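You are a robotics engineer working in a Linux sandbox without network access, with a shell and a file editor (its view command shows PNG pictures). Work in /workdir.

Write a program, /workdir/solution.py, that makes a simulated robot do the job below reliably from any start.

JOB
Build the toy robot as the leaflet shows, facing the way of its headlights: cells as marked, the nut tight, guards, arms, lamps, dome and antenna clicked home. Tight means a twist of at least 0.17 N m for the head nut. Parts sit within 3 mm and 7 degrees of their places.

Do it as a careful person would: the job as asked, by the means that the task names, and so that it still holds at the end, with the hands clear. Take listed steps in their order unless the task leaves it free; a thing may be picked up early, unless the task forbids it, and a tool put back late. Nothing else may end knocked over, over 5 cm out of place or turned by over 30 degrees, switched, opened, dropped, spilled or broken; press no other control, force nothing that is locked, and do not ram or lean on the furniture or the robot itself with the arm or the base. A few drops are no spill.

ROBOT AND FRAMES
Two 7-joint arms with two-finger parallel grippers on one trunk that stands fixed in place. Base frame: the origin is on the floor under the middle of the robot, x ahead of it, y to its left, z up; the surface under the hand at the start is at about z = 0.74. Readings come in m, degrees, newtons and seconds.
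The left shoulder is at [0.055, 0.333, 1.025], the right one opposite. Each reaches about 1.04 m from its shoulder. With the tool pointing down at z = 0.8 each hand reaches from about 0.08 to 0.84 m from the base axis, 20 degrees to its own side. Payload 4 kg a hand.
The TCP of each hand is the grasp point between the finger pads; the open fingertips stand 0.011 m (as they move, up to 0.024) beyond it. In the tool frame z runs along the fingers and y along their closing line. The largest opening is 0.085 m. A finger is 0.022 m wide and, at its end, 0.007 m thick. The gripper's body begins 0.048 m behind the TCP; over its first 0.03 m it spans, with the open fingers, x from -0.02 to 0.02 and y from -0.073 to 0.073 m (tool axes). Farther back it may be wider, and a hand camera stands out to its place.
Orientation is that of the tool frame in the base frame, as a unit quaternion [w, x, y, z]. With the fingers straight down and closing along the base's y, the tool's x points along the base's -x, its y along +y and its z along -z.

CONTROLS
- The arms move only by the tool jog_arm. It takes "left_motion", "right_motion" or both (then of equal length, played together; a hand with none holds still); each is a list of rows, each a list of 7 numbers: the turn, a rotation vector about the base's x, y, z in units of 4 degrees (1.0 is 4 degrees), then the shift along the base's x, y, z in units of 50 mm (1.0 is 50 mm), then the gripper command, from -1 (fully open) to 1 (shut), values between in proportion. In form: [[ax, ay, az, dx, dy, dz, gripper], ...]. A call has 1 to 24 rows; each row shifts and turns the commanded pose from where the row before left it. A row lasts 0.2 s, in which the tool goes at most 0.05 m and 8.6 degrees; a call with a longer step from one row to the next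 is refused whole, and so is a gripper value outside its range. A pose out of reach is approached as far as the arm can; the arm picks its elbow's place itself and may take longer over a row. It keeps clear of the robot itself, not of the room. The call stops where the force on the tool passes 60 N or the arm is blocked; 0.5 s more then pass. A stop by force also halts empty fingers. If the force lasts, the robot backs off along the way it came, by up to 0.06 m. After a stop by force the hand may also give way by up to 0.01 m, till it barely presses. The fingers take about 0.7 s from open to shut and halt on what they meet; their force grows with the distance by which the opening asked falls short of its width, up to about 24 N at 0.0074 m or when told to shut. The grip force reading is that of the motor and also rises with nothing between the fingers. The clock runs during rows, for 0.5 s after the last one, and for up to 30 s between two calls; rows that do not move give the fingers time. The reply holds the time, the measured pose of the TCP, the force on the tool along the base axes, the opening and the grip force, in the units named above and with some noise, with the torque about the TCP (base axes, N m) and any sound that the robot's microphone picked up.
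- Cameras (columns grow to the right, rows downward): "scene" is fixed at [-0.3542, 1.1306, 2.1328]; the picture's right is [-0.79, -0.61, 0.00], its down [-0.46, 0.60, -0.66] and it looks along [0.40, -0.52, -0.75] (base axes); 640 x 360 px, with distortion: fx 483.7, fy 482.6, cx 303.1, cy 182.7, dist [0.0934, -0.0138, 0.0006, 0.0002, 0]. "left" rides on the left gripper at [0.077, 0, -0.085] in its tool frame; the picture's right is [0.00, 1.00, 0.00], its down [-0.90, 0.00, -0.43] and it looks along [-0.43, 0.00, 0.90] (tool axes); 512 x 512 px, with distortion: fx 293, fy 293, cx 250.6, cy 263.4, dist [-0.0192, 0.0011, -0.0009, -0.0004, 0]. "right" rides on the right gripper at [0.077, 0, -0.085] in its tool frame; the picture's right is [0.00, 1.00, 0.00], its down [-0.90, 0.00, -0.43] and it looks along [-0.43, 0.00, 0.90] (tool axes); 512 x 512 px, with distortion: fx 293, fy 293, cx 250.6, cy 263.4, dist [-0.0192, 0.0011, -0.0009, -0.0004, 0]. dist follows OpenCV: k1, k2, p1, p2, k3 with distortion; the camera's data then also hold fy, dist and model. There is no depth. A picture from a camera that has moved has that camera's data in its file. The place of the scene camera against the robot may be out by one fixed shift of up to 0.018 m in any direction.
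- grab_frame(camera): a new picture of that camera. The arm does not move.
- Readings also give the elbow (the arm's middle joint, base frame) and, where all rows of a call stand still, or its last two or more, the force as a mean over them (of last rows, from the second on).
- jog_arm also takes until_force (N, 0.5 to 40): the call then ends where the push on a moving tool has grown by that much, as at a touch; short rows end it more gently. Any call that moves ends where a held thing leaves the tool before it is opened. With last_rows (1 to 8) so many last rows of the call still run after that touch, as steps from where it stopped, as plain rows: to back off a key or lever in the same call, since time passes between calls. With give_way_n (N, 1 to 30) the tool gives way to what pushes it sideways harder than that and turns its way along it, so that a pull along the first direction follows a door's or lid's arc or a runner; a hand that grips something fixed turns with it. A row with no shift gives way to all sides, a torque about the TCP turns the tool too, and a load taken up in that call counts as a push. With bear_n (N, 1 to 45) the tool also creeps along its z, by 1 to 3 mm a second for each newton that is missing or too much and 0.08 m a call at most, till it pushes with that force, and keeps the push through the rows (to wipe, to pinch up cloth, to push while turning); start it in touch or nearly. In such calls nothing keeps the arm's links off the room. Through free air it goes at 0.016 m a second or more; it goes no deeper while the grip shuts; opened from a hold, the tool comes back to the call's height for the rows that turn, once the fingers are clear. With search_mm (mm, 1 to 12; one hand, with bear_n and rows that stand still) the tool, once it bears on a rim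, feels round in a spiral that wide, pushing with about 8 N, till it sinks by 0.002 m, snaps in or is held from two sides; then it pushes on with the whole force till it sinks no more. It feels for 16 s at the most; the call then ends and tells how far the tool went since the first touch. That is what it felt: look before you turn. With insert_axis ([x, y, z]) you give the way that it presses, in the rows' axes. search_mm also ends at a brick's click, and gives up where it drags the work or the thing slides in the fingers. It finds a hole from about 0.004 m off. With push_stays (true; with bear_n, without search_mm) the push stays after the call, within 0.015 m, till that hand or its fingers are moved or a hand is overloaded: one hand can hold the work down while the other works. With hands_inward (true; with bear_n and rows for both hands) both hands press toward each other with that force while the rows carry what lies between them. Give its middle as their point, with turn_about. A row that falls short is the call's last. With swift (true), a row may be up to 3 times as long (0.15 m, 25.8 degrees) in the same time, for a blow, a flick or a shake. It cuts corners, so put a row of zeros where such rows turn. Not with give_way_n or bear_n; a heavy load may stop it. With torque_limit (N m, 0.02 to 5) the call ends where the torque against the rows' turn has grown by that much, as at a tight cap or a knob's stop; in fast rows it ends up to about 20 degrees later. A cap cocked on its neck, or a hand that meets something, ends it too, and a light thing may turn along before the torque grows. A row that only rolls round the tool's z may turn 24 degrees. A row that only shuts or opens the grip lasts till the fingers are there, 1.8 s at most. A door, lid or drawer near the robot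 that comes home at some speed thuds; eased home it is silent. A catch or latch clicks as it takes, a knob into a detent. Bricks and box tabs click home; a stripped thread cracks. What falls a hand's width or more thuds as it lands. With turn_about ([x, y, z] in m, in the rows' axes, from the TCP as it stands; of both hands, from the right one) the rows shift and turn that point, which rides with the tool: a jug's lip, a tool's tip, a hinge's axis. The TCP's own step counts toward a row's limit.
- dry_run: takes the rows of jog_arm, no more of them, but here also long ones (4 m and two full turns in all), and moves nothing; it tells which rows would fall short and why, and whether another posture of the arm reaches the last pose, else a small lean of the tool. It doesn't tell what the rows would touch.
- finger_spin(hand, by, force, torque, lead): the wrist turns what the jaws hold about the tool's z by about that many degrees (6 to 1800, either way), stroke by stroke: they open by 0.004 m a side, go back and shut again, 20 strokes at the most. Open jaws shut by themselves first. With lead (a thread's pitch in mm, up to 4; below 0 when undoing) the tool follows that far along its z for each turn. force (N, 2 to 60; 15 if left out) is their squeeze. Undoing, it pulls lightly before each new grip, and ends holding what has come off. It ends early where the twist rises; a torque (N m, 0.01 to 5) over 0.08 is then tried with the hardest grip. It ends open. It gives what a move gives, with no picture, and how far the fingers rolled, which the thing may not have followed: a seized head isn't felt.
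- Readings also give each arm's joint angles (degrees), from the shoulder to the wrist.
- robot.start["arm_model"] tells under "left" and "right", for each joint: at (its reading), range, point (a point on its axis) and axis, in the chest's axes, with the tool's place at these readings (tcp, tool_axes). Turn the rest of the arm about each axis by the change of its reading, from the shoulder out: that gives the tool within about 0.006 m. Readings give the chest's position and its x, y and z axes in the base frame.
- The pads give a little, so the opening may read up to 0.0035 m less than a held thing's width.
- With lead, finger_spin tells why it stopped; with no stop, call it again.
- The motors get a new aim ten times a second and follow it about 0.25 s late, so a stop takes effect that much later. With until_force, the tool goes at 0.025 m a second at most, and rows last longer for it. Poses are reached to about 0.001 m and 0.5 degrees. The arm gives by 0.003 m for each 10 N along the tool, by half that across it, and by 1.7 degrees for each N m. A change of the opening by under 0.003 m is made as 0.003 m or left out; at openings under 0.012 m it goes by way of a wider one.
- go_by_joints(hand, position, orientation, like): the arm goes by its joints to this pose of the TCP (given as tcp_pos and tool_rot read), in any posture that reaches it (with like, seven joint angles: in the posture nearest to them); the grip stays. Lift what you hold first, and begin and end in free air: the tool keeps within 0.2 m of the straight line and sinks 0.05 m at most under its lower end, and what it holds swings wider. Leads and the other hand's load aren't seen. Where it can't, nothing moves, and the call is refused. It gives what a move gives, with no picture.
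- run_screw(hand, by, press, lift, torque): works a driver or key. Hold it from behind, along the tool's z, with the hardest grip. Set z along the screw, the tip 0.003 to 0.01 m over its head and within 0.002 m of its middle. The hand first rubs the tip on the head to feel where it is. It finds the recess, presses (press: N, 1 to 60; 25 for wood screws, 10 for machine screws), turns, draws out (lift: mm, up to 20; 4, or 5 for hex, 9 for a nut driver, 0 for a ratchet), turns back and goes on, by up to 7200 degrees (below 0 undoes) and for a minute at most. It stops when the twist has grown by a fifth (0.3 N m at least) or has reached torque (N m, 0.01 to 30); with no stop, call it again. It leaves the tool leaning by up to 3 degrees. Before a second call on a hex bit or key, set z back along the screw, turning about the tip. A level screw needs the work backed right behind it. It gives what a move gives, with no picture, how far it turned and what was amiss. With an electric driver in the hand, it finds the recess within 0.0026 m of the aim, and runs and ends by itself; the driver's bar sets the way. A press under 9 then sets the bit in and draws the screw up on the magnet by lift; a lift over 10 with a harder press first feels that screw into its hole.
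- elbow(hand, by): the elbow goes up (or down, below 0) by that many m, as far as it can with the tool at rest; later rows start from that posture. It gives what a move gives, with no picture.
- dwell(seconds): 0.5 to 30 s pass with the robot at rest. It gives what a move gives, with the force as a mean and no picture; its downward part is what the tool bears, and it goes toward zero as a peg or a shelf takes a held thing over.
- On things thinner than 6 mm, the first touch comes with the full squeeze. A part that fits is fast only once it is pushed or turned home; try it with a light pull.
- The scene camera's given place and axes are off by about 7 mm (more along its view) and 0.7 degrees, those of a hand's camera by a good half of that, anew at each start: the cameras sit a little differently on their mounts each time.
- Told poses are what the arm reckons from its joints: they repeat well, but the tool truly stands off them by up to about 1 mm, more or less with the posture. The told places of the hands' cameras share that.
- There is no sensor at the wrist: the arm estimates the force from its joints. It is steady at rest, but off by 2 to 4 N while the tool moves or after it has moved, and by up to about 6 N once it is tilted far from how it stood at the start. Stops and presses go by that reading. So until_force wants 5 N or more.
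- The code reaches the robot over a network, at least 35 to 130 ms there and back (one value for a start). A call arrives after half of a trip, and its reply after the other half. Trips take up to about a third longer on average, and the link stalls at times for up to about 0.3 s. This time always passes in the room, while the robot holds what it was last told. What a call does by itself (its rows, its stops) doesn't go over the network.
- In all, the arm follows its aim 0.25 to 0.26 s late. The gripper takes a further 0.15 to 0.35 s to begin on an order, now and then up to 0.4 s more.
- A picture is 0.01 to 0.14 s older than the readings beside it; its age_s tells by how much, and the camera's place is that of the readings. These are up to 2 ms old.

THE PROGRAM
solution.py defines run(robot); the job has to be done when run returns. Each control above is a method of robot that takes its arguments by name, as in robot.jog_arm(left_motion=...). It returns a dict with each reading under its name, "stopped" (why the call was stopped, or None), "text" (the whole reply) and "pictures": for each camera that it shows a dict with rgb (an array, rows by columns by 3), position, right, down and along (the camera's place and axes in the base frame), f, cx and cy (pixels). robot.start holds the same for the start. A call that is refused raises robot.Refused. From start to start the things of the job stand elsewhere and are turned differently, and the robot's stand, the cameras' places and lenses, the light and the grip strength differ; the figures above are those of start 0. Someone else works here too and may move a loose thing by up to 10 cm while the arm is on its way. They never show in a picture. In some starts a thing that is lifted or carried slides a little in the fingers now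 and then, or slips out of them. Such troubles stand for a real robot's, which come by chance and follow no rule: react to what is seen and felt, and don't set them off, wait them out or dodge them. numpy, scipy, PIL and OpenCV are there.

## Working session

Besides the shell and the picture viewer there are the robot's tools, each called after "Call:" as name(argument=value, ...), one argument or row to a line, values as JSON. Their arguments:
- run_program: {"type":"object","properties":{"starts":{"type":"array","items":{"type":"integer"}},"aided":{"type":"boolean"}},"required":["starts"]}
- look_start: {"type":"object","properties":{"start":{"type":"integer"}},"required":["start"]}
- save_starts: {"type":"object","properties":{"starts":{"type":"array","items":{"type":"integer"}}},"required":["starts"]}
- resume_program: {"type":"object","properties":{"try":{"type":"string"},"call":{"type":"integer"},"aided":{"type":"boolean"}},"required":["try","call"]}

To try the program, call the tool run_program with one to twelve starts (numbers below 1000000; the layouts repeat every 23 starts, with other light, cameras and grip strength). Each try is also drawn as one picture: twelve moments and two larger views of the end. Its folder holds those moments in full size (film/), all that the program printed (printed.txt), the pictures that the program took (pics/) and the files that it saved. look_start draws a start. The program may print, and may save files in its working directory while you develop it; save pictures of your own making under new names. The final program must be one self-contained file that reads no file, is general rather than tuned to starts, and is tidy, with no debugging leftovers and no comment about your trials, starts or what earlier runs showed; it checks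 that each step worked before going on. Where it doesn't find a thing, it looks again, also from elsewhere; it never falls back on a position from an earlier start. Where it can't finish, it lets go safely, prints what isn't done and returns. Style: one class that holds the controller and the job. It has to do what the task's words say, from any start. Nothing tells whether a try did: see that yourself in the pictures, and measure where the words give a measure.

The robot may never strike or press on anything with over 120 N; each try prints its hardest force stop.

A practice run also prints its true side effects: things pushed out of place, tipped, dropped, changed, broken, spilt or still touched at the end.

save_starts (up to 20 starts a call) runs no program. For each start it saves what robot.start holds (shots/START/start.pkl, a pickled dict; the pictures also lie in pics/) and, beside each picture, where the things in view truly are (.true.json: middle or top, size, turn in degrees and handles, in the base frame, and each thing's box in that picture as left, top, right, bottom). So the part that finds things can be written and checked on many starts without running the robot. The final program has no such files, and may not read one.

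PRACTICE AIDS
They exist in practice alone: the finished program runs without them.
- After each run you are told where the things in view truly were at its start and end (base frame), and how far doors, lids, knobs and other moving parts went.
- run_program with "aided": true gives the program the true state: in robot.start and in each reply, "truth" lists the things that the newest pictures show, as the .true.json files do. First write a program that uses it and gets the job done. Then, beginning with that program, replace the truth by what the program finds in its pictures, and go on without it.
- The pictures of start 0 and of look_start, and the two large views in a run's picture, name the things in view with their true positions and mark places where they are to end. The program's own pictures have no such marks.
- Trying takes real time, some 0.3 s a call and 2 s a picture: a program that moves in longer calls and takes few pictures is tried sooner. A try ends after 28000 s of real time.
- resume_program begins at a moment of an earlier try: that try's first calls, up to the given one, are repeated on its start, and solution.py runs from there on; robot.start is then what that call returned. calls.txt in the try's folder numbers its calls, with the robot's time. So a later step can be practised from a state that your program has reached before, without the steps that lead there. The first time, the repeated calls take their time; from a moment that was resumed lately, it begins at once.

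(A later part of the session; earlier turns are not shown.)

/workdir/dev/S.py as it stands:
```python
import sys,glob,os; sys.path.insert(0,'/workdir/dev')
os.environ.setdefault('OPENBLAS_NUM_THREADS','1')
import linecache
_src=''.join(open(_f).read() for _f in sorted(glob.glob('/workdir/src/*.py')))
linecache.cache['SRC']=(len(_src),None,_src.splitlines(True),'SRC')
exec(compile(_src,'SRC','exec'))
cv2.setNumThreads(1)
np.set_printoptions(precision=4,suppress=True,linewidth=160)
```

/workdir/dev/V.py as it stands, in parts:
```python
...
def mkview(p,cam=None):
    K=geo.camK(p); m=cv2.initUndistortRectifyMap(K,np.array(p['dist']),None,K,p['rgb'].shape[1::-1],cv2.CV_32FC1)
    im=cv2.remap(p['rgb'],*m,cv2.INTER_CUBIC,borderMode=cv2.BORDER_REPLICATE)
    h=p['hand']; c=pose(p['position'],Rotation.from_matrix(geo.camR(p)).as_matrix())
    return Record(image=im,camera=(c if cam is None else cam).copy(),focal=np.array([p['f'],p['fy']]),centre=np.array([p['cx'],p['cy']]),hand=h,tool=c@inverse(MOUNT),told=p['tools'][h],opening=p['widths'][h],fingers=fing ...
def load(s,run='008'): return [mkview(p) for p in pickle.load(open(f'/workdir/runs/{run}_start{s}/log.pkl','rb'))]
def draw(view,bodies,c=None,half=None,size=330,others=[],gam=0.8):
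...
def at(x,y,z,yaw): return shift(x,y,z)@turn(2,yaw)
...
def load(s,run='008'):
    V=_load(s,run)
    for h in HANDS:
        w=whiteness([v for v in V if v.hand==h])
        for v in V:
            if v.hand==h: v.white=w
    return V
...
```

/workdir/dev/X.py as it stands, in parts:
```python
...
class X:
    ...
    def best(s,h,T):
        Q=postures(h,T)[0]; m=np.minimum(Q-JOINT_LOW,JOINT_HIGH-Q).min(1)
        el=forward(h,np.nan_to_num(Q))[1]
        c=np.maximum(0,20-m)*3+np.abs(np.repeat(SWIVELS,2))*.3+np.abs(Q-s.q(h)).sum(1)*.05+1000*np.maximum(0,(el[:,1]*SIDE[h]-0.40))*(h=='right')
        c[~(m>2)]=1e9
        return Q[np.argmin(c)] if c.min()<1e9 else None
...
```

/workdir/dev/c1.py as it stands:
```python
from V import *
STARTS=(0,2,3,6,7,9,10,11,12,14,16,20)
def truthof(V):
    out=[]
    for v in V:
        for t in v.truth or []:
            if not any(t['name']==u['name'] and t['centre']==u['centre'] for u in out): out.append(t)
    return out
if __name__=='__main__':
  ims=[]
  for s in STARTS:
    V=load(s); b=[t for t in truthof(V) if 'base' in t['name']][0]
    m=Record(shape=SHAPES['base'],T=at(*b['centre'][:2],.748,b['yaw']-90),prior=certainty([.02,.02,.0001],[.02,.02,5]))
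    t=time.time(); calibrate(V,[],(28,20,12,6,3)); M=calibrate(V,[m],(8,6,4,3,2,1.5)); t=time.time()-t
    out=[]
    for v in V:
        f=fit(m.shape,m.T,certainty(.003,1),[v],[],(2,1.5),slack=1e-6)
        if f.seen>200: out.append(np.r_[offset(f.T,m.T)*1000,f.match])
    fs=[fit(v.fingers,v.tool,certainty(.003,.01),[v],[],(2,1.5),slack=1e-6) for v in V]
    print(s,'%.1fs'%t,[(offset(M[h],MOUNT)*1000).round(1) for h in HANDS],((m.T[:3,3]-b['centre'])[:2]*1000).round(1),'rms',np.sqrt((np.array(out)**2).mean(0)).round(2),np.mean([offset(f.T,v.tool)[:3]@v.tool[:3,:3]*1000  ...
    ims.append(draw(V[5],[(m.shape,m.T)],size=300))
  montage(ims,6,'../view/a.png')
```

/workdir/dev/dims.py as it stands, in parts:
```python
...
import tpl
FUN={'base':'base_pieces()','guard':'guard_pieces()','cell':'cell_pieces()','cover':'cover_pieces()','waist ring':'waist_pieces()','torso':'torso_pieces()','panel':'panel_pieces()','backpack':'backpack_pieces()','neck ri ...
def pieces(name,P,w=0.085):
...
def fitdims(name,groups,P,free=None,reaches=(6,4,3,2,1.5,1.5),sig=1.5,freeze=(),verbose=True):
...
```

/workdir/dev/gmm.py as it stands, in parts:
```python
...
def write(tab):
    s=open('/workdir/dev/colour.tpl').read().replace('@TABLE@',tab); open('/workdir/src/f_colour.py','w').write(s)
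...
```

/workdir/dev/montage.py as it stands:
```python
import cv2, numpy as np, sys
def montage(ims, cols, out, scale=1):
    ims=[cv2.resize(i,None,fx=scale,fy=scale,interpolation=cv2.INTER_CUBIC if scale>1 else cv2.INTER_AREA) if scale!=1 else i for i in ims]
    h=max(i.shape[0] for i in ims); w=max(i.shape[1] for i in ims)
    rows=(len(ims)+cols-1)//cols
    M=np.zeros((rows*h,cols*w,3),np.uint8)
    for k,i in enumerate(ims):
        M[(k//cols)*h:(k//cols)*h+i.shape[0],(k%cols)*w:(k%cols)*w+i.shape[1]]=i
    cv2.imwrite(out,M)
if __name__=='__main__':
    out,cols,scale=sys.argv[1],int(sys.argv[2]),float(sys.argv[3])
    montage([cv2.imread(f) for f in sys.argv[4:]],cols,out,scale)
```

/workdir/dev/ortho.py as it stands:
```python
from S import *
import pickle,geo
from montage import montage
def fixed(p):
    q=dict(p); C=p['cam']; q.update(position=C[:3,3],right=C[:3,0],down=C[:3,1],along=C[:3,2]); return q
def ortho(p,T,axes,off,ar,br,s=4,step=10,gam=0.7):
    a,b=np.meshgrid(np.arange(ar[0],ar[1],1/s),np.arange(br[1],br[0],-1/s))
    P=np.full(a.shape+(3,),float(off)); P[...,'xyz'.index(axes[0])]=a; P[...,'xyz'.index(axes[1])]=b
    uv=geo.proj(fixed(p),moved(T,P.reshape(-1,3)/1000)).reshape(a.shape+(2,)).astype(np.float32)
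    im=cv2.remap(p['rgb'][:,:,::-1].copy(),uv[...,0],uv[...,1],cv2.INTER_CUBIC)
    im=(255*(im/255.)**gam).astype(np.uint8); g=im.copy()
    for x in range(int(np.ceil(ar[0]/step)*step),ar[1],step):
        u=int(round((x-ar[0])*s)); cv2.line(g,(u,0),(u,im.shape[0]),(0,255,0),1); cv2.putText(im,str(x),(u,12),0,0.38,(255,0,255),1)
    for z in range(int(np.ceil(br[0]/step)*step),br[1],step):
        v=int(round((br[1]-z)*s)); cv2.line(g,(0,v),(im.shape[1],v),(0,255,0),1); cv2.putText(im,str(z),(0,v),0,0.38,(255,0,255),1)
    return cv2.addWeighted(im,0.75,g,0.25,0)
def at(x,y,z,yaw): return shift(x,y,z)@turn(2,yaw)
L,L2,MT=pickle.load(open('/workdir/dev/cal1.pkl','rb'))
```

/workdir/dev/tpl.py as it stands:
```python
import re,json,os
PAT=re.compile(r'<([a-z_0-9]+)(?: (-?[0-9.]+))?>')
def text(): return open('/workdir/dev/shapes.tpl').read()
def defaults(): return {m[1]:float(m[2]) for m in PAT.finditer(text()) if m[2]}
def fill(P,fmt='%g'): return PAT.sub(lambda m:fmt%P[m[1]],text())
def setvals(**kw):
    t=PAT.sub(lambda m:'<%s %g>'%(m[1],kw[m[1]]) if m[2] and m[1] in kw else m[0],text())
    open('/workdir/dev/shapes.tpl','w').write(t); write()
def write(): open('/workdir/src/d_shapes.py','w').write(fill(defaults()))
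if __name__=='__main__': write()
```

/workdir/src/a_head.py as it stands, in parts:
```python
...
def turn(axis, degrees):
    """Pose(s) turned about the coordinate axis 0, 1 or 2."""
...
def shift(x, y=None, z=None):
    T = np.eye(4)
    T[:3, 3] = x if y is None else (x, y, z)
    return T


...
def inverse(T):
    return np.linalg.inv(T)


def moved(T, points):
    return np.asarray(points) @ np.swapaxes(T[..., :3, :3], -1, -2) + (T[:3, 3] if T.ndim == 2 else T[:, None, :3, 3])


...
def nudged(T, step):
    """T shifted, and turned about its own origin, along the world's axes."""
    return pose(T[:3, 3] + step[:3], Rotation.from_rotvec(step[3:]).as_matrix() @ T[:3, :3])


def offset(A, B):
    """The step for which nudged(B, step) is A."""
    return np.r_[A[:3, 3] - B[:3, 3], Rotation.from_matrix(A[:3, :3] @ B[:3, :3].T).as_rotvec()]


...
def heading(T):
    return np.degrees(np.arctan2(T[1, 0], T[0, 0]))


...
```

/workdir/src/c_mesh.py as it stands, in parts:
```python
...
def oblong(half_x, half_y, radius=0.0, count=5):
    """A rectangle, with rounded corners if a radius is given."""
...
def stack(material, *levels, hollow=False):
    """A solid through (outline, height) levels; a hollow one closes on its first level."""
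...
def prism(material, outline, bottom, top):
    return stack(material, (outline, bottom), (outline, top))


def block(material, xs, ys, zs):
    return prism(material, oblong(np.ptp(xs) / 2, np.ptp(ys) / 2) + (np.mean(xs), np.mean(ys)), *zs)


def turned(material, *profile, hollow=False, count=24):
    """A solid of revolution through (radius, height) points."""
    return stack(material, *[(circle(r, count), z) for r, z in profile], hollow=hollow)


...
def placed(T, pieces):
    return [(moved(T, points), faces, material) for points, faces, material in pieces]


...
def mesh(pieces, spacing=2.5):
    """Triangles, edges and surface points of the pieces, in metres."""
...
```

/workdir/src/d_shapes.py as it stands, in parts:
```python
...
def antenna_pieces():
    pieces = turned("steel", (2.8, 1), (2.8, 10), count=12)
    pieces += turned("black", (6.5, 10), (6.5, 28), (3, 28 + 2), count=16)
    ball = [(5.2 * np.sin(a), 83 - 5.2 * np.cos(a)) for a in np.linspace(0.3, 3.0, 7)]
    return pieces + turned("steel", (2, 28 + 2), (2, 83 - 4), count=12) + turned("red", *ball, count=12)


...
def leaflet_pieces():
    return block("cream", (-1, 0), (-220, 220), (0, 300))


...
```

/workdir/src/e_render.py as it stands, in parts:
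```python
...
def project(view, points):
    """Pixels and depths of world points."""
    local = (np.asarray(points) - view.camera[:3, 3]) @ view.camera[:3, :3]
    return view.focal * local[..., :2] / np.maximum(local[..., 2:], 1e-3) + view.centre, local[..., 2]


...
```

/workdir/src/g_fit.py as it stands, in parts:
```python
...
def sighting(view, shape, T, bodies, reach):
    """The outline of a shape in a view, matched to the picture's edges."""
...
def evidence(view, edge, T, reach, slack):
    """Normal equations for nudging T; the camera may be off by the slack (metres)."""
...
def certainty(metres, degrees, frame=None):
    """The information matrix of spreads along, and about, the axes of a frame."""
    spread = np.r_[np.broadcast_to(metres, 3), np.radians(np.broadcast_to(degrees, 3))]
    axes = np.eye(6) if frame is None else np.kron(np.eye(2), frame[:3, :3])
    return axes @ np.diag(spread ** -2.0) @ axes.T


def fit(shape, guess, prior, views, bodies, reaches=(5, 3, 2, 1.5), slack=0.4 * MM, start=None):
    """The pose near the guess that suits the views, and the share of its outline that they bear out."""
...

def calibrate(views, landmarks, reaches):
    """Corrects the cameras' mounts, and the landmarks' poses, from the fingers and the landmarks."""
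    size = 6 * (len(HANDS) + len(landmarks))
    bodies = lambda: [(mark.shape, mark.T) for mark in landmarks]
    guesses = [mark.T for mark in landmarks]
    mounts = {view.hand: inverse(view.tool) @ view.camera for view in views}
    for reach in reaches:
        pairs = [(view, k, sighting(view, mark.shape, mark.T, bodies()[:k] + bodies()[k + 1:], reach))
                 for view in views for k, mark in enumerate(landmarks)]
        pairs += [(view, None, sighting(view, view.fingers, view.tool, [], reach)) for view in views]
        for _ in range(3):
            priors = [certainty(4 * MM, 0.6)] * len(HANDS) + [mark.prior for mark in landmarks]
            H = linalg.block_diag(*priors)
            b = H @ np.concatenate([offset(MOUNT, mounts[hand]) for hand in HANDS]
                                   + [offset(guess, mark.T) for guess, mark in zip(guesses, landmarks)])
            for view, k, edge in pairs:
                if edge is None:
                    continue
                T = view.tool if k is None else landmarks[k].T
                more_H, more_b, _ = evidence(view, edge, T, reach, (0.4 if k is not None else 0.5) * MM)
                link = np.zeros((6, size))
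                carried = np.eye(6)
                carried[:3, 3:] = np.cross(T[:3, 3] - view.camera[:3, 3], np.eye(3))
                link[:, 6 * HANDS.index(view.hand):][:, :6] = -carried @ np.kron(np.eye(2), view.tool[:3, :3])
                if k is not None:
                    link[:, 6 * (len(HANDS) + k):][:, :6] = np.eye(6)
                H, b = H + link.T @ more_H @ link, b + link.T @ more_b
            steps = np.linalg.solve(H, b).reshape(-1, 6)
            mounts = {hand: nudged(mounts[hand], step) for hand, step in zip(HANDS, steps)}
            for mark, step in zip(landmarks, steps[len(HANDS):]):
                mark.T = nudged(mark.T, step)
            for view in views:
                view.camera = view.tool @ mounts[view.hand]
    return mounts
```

View /workdir/view/a.png

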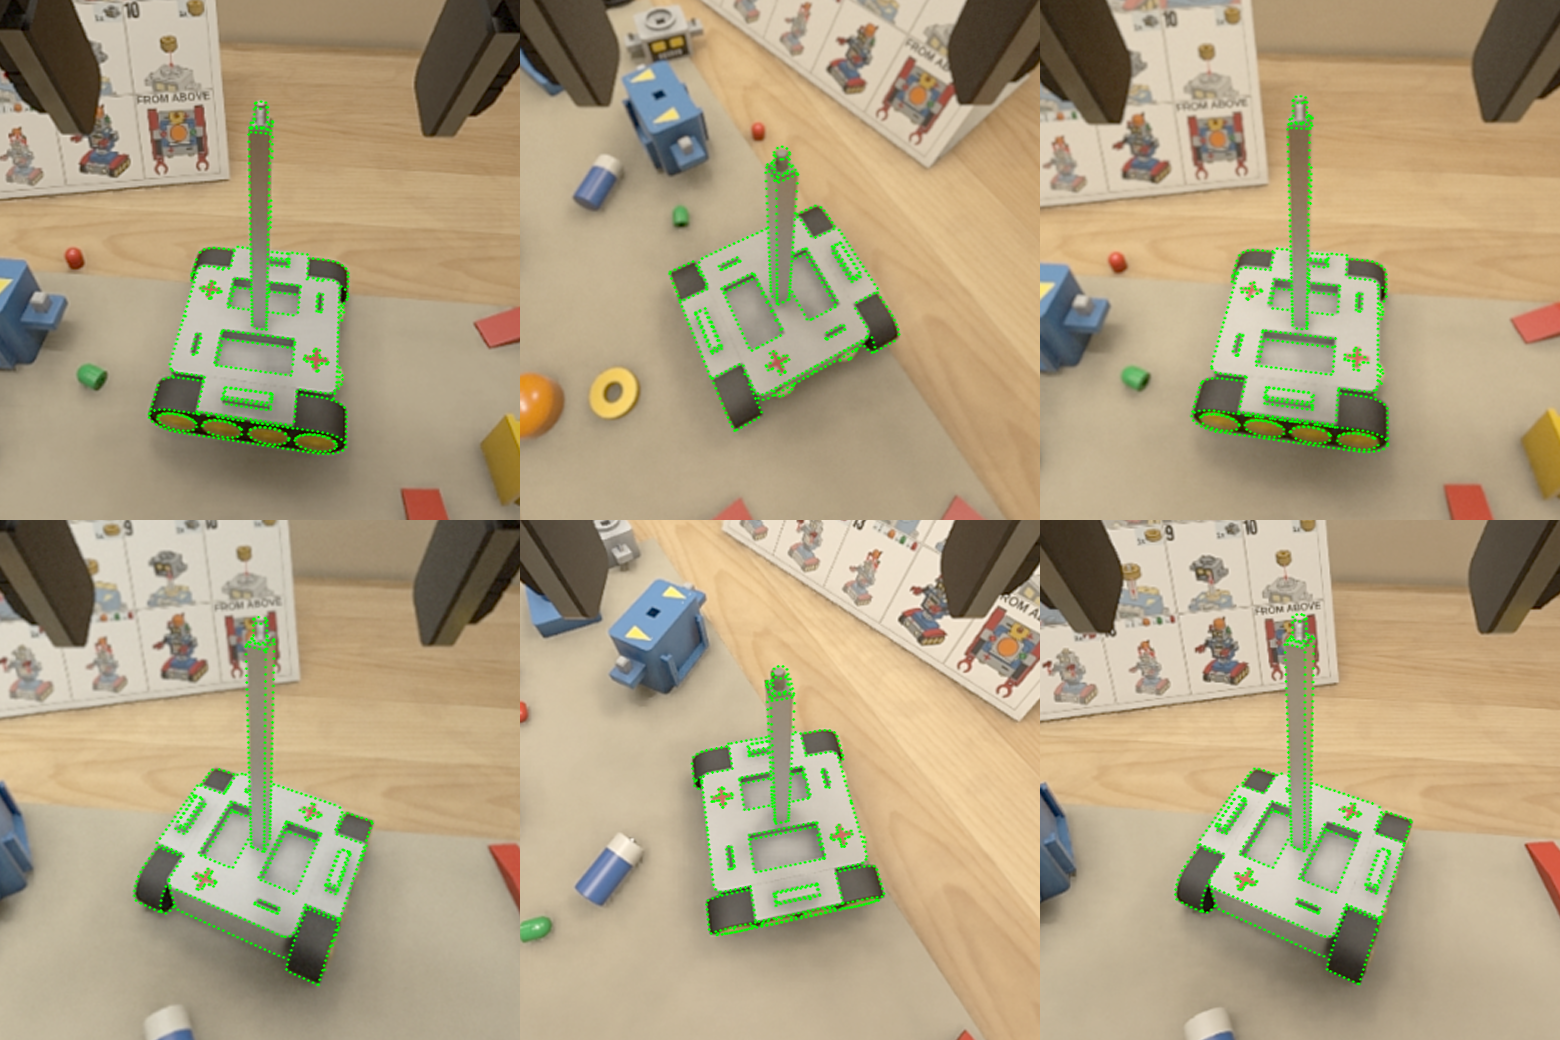

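```bash
cd /workdir/dev; python - <<'E'
s=open('../src/g_fit.py').read()
i=s.index('def calibrate')
s=s[:i]+'''def calibrate(views, landmarks, reaches):
    """Corrects the views and the landmarks: for each hand, its camera's mount and the bias of its readings."""
    hands = {hand: 12 * i for i, hand in enumerate(HANDS)}
    first = 12 * len(HANDS)
    prior = linalg.block_diag(*[certainty(4 * MM, 0.6), certainty(0.6 * MM, 1e-3)] * len(HANDS), *[m.prior for m in landmarks])
    guesses = [mark.T for mark in landmarks]
    mounts = {view.hand: inverse(view.tool) @ view.camera for view in views}
    biases = {view.hand: nudged(np.eye(4), offset(view.tool, view.told)) for view in views}
    for reach in reaches:
        bodies = [(mark.shape, mark.T) for mark in landmarks]
        pairs = [(view, k, sighting(view, *body, bodies, reach)) for view in views for k, body in enumerate(bodies)]
        pairs += [(view, None, sighting(view, view.fingers, view.tool, [], reach)) for view in views]
        for _ in range(3):
            H, b = prior, prior @ np.concatenate(
                [np.r_[offset(MOUNT, mounts[hand]), offset(np.eye(4), biases[hand])] for hand in HANDS]
                + [offset(guess, mark.T) for guess, mark in zip(guesses, landmarks)])
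            for view, k, edge in pairs:
                if edge is None:
                    continue
                T = view.tool if k is None else landmarks[k].T
                more_H, more_b, _ = evidence(view, edge, T, reach, 0.4 * MM)
                link, carried = np.zeros((6, len(b))), np.eye(6)
                carried[:3, 3:] = np.cross(T[:3, 3] - view.camera[:3, 3], np.eye(3))
                link[:, hands[view.hand]:][:, :6] = -carried @ np.kron(np.eye(2), view.tool[:3, :3])
                if k is not None:
                    link[:3, hands[view.hand] + 6:][:, :3] = -np.eye(3)
                    link[:, first + 6 * k:][:, :6] = np.eye(6)
                H, b = H + link.T @ more_H @ link, b + link.T @ more_b
            steps = iter(np.linalg.solve(H, b).reshape(-1, 6))
            for hand in HANDS:
                mounts[hand], biases[hand] = nudged(mounts[hand], next(steps)), nudged(biases[hand], next(steps))
            for mark in landmarks:
                mark.T = nudged(mark.T, next(steps))
            for view in views:
                view.tool = shift(biases[view.hand][:3, 3]) @ view.told
                view.camera = view.tool @ mounts[view.hand]
    return mounts, {hand: bias[:3, 3] for hand, bias in biases.items()}
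'''
open('../src/g_fit.py','w').write(s)
E
sed -i "s/tool=c@inverse(MOUNT),told=p\['tools'\]\[h\]/tool=c@inverse(MOUNT),told=c@inverse(MOUNT)/" V.py
cat >> c1.py <<'E'
def calib(s):
    V=load(s); b=[t for t in truthof(V) if 'base' in t['name']][0]
    m=Record(shape=SHAPES['base'],T=at(*b['centre'][:2],.748,b['yaw']-90),prior=certainty([.02,.02,.0001],[.02,.02,5]))
    calibrate(V,[],(28,20,12,6,3)); M,Bs=calibrate(V,[m],(8,6,4,3,2,1.5))
    return V,m,M,Bs
def plane(v,T,xr,yr,s,step=10,gam=.7):
    X,Y=np.meshgrid(np.arange(xr[1],xr[0],-1/s),np.arange(yr[1],yr[0],-1/s),indexing='ij')
    uv=project(v,moved(T,np.stack([X,Y,0*X],-1)*MM))[0].astype(np.float32)
    im=(255*(cv2.remap(v.image,uv,None,cv2.INTER_CUBIC)[...,::-1]/255.)**gam).astype(np.uint8); g=im.copy()
    for x in range(int(np.ceil(xr[0]/step)*step),xr[1],step):
        u=int(round((xr[1]-x)*s)); cv2.line(g,(0,u),(im.shape[1],u),(0,255,0),1); cv2.putText(im,str(x),(0,u),0,0.38,(255,0,255),1)
    for y in range(int(np.ceil(yr[0]/step)*step),yr[1],step):
        u=int(round((yr[1]-y)*s)); cv2.line(g,(u,0),(u,im.shape[0]),(0,255,0),1); cv2.putText(im,str(y),(u,12),0,0.38,(255,0,255),1)
    return cv2.addWeighted(im,0.75,g,0.25,0)
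E
python - <<'E'
from c1 import *
ims=[]
for s in (3,6,7,11,20):
    V,m,M,Bs=calib(s); pn=[t for t in truthof(V) if 'panel' in t['name']][0]['centre']; best=[]
    for hx,hy in ((138,430),(140,430),(140,432),(142,432),(140,428)):
        sh=mesh(block('mat',(-hx,hx),(-hy,hy),(-8,0)),30)
        f=fit(sh,at(pn[0]+.107,pn[1]-.16,.748,0),certainty([.02,.02,.0001],[.01,.01,2]),V,[(m.shape,m.T)],(8,5,3,2)); best.append(round(f.match,2))
        if (hx,hy)==(140,430): T=f.T
    print(s,{h:(b*1000).round(1) for h,b in Bs.items()},best,(moved(inverse(T),pn)*1000).round(1),round(heading(T),2),T[:2,3])
    if s==7:
        ims=[plane(V[7],T,(-190,-50),(110,460),2.2,20),plane(V[2],T,(-190,-50),(110,460),2.2,20),plane(V[3],T,(-190,-50),(-650,-300),2.2,20),plane(V[9],T@shift(0,0,-.008),(150,330),(50,400),2.2,20)]
montage(ims,2,'../view/a.png')
E
```

```text
3 {'left': array([ 0.3, -0.4,  0.5]), 'right': array([-0.3,  0.4, -0.3])} [np.float64(0.72), np.float64(0.81), np.float64(0.77), np.float64(0.26), np.float64(0.83)] [-105.2  161.1   27.1] 0.05 [ 0.5284 -0.011 ]
6 {'left': array([ 0.2, -0.3, -0.2]), 'right': array([-0.2,  0.3,  0.3])} [np.float64(0.77), np.float64(0.85), np.float64(0.78), np.float64(0.41), np.float64(0.85)] [-104.4  160.2   27.2] -0.09 [0.3771 0.1396]
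7 {'left': array([ 0.2, -0. ,  0.1]), 'right': array([-0.2,  0. , -0.6])} [np.float64(0.75), np.float64(0.82), np.float64(0.78), np.float64(0.34), np.float64(0.79)] [-105.9  159.5   27.1] -0.04 [0.5287 0.0404]
11 {'left': array([ 0.1, -0.2,  0.5]), 'right': array([-0.1,  0.2, -0.3])} [np.float64(0.73), np.float64(0.68), np.float64(0.65), np.float64(0.5), np.float64(0.69)] [-105.8  160.2   27.2] 0.18 [0.4303 0.1342]
20 {'left': array([-0.3, -0.6, -0.1]), 'right': array([ 0.3,  0.6, -0.4])} [np.float64(0.66), np.float64(0.73), np.float64(0.71), np.float64(0.44), np.float64(0.72)] [-105.3  159.4   27.1] 0.0 [0.5783 0.0406]
```

View /workdir/view/a.png

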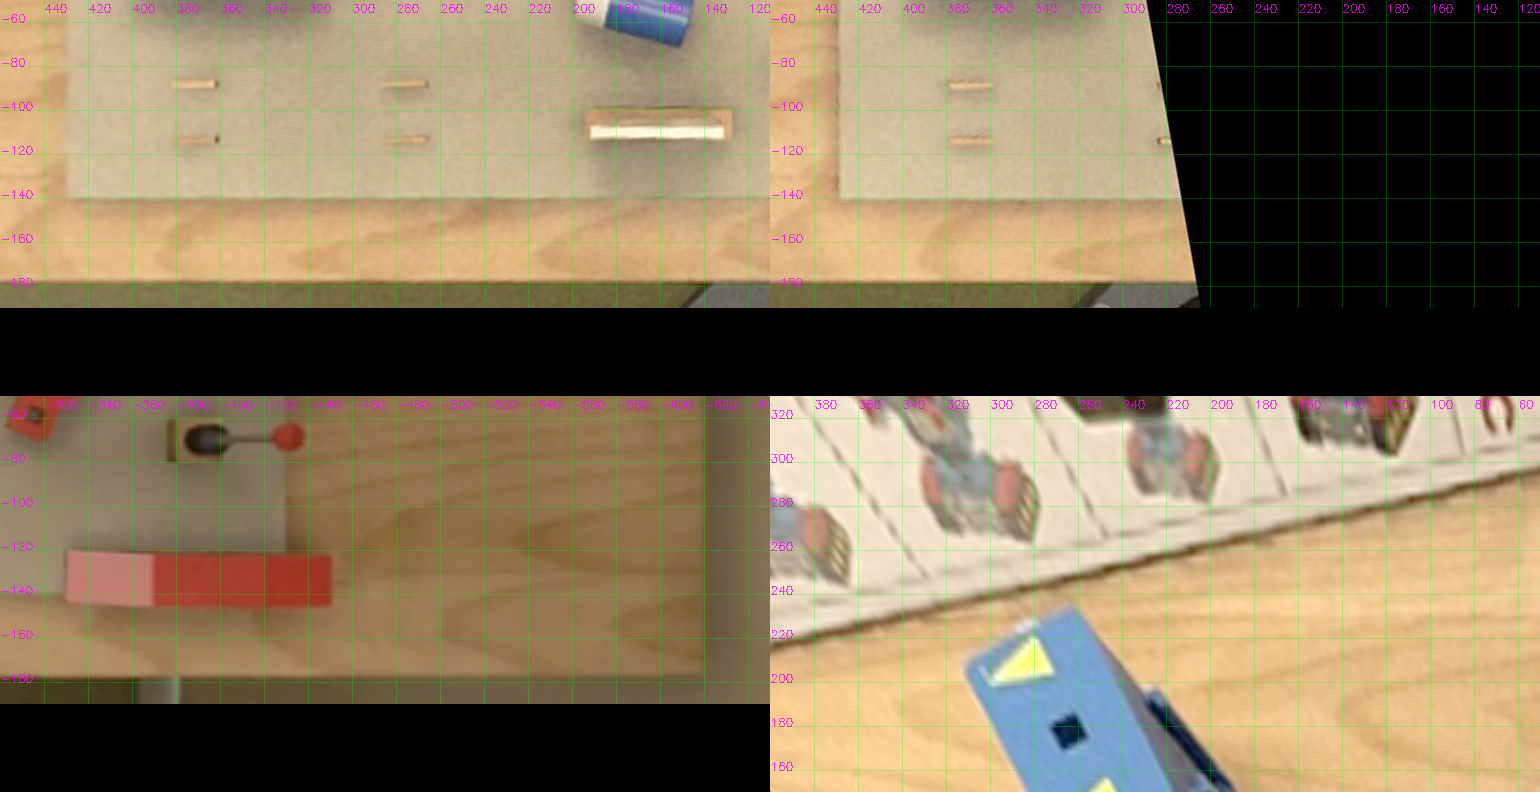

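```bash
cd /workdir/dev; grep -n "def leaflet_pieces" -A3 shapes.tpl; sed -n '/^SHAPES/,$p' shapes.tpl; sed -n '/def antenna_pieces/,/def dome/p' shapes.tpl; python - <<'E'
from ortho import *
from V import mkview,draw
P,INIT=pickle.load(open('dims1.pkl','rb'))
T,ix=INIT['antenna']; print(T,ix)
ims=[]
for i in ix:
    p=L[i]; c=p['cam'][:3,3]-T[:3,3]; yaw=np.degrees(np.arctan2(c[1],c[0])); print(np.round(c,3))
    ims.append(ortho(p,at(*T[:2,3],.748,yaw),'yz',0,(-25,25),(-10,100),s=6))
T,ix=INIT['panel']
for i in ix[:2]:
    p=L[i]; c=p['cam'][:3,3]-T[:3,3]; print(np.round(moved(inverse(T),p['cam'][:3,3]),3))
    ims.append(ortho(p,T,'yz',7*np.sign(moved(inverse(T),p['cam'][:3,3])[0]),(-40,10),(-10,100),s=6))
montage(ims,6,'../view/a.png')
E
```

```text
139:def leaflet_pieces():
140-    return block("cream", (-1, 0), (-220, 220), (0, 300))
141-
142-
SHAPES = {name: mesh(pieces) for name, pieces in {
    "base": base_pieces(), "guard": guard_pieces(), "cell": cell_pieces(), "cover": cover_pieces(),
    "waist ring": waist_pieces(), "torso": torso_pieces(), "panel": panel_pieces(),
    "backpack": backpack_pieces(), "neck ring": neck_pieces(), "head": head_pieces(), "nut": nut_pieces(),
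    "arm": arm_pieces(), "claw": claw_pieces(), "antenna": antenna_pieces(), "dome": dome_pieces(),
    "red lamp": lamp_pieces("red"), "green lamp": lamp_pieces("green")}.items()}

def antenna_pieces():
    pieces = turned("steel", (<i_p 2.8>, <i_0 1>), (<i_p>, <i_f 10>), count=12)
    pieces += turned("black", (<i_r 6.5>, <i_f>), (<i_r>, <i_t 28>), (3, <i_t> + 2), count=16)
    ball = [(<i_br 5.2> * np.sin(a), <i_bz 83> - <i_br> * np.cos(a)) for a in np.linspace(0.3, 3.0, 7)]
    return pieces + turned("steel", (2, <i_t> + 2), (2, <i_bz> - 4), count=12) + turned("red", *ball, count=12)


def dome_pieces():
[[ 0.996  -0.0893  0.003   0.4105]
 [ 0.0894  0.9957 -0.0253 -0.3501]
 [-0.0007  0.0255  0.9997  0.748 ]
 [ 0.      0.      0.      1.    ]] [19, 16, 17, 18]
[-0.02   0.132  0.17 ]
[-0.001  0.063  0.316]
[-0.022  0.062  0.304]
[-0.034  0.052  0.305]
[ 0.116 -0.004  0.138]
[ 0.004 -0.004  0.185]
```

View /workdir/view/a.png

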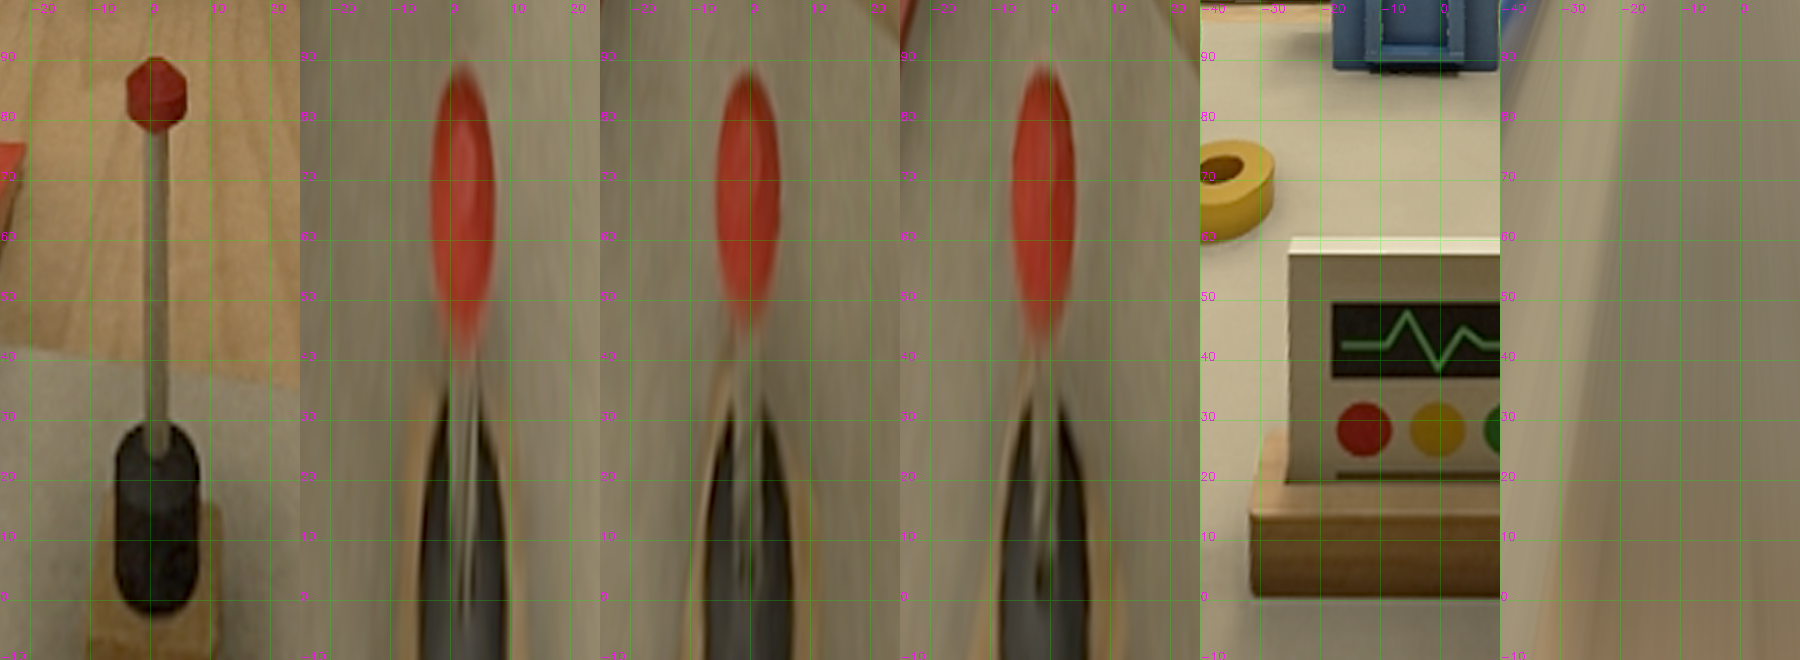

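```bash
cd /workdir/dev; python - <<'E'
s=open('shapes.tpl').read()
i=s.index('def antenna_pieces'); j=s.index('def dome_pieces')
s=s[:i]+'''def antenna_pieces():
    pieces = turned("steel", (<i_p 2.8>, <i_0 1>), (<i_p>, <i_f 12>), count=12)
    pieces += turned("black", (<i_r 6.8>, <i_f>), (<i_r>, <i_t 28>), (<i_cr 3>, <i_c 33>), count=16)
    ball = [(<i_br 5.2> * np.sin(a), <i_bz 87> - <i_br> * np.cos(a)) for a in np.linspace(0.3, 3.0, 7)]
    return pieces + turned("steel", (<i_rod 2>, <i_c>), (<i_rod>, <i_bz> - 4), count=12) + turned("red", *ball, count=12)


'''+s[j:]
i=s.index('def leaflet_pieces'); j=s.index('def finger_pieces')
s=s[:i]+'''def leaflet_pieces():
    """The card leans back from its foot, which runs along y."""
    return placed(turn(1, 25), block("cream", (0, 2), (-220, 220), (0, 300)))


def stand_pieces():
    """What is fixed on the mat: the panel's slot, the antenna's block and the cells' cradles."""
    slot = stack("wood", *[(o + PANEL_SLOT, z) for o, z in ((oblong(7.5, 32), 0), (oblong(7.5, 32), 14),
                                                             (oblong(2.7, 27), 14), (oblong(2.7, 27), 0.1))])
    cradles = [block("wood", (x - 1.5, x + 1.5), (y - 10, y + 10), (0, 4))[0] for x in (-113, -88) for y in (273, 368)]
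    return slot + cradles + prism("wood", oblong(9, 9) + ANTENNA_BLOCK, 0, <i_block 11>)


'''+s[j:]
s=s.replace('''

def base_pieces''','''

PANEL_SLOT, ANTENNA_BLOCK, MAT_HALF = (-105, 160), (-70, -385), (140, 430)


def base_pieces''',1) if 0 else s.replace('# Each part is drawn as','PANEL_SLOT, ANTENNA_BLOCK, MAT_HALF = (-105, 160), (-70, -385), (140, 430)\n\n\n# Each part is drawn as',1)
open('shapes.tpl','w').write(s)
E
python tpl.py; sed -i 's/gripper_pieces/finger_pieces/g' dims.py; sed -i "s/,swelling//" dims.py; cat dims0.py | head -8; python - <<'E'
from dims import *
P=tpl.defaults(); T=at(.408,-.345,.748,0)
g=[T,[mkview(L[i],L[i]['cam']) for i in (19,16,17,18)],[.003,.003,1e-5,.03,.03,.2],[(mesh(block('hand',(-9,9),(-9,9),(0,10))),T)],False]
P=fitdims('antenna',[g],P,reaches=(6,4,3,2,1.5,1.5),freeze=('i_0','i_p'))
sh=mesh(pieces('antenna',P)); print(g[0])
montage([draw(v,[(sh,g[0]),(mesh(block('wood',(-9,9),(-9,9),(0,11))),T)],size=450) for v in g[1][:3]],3,'../view/a.png')
E
```

```text
from V import *
L,L2,MT=pickle.load(open('/workdir/dev/cal1.pkl','rb'))
def cen(n,c,R): return shift(c)@R@shift(-SHAPES[n].centre)
Z=lambda a:turn(2,a)
INIT={'base':(at(0.517,0.04,0.748,180),[0,1,3,4,5,6,8]),'guard':(at(0.538,-0.09,0.748,0),[6,7,8,11]),'backpack':(cen('backpack',(0.564,-0.141,0.773),Z(-104)),[9,10,11,6,7,8]),
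'arm':(cen('arm',(0.503,-0.222,0.7595),Z(-44)),[12,13,14,15]),'antenna':(at(0.413,-0.355,0.754,0),[19,16,17,18]),'claw':(cen('claw',(0.397,-0.043,0.754),Z(120)),[20,21,22,27,28]),
'dome':(shift(0.343,-0.16,0.747)@turn(1,-15),[23,24,25,26]),'green lamp':(cen('green lamp',(0.353,-0.055,0.7555),Z(-100)@turn(1,90)),[27,28,29,30]),'nut':(at(0.349,0.117,0.748,0),[31,32,33,34]),
'torso':(at(0.58,0.204,0.748,-1),[35,36,37]),'head':(at(0.584,0.462,0.748,-26),[38,39,40,41]),'cover':(at(0.466,0.37,0.748,-43),[42,43,44,45]),'waist ring':(at(0.439,0.461,0.748,0),[46,47,48,49]),
antenna rms 0.18 i_f=12.00(1.5) i_r=6.75 i_t=28.35(0.7) i_cr=2.28(0.2) i_c=32.15(0.7) i_br=5.03 i_bz=87.54(0.5) i_rod=2.01 [(array([ 0.4086, -0.3453,  0.748 ]), np.float64(-0.1))]
[[ 1.      0.0014  0.0013  0.4086]
 [-0.0014  1.      0.0007 -0.3453]
 [-0.0013 -0.0007  1.      0.748 ]
 [ 0.      0.      0.      1.    ]]
```

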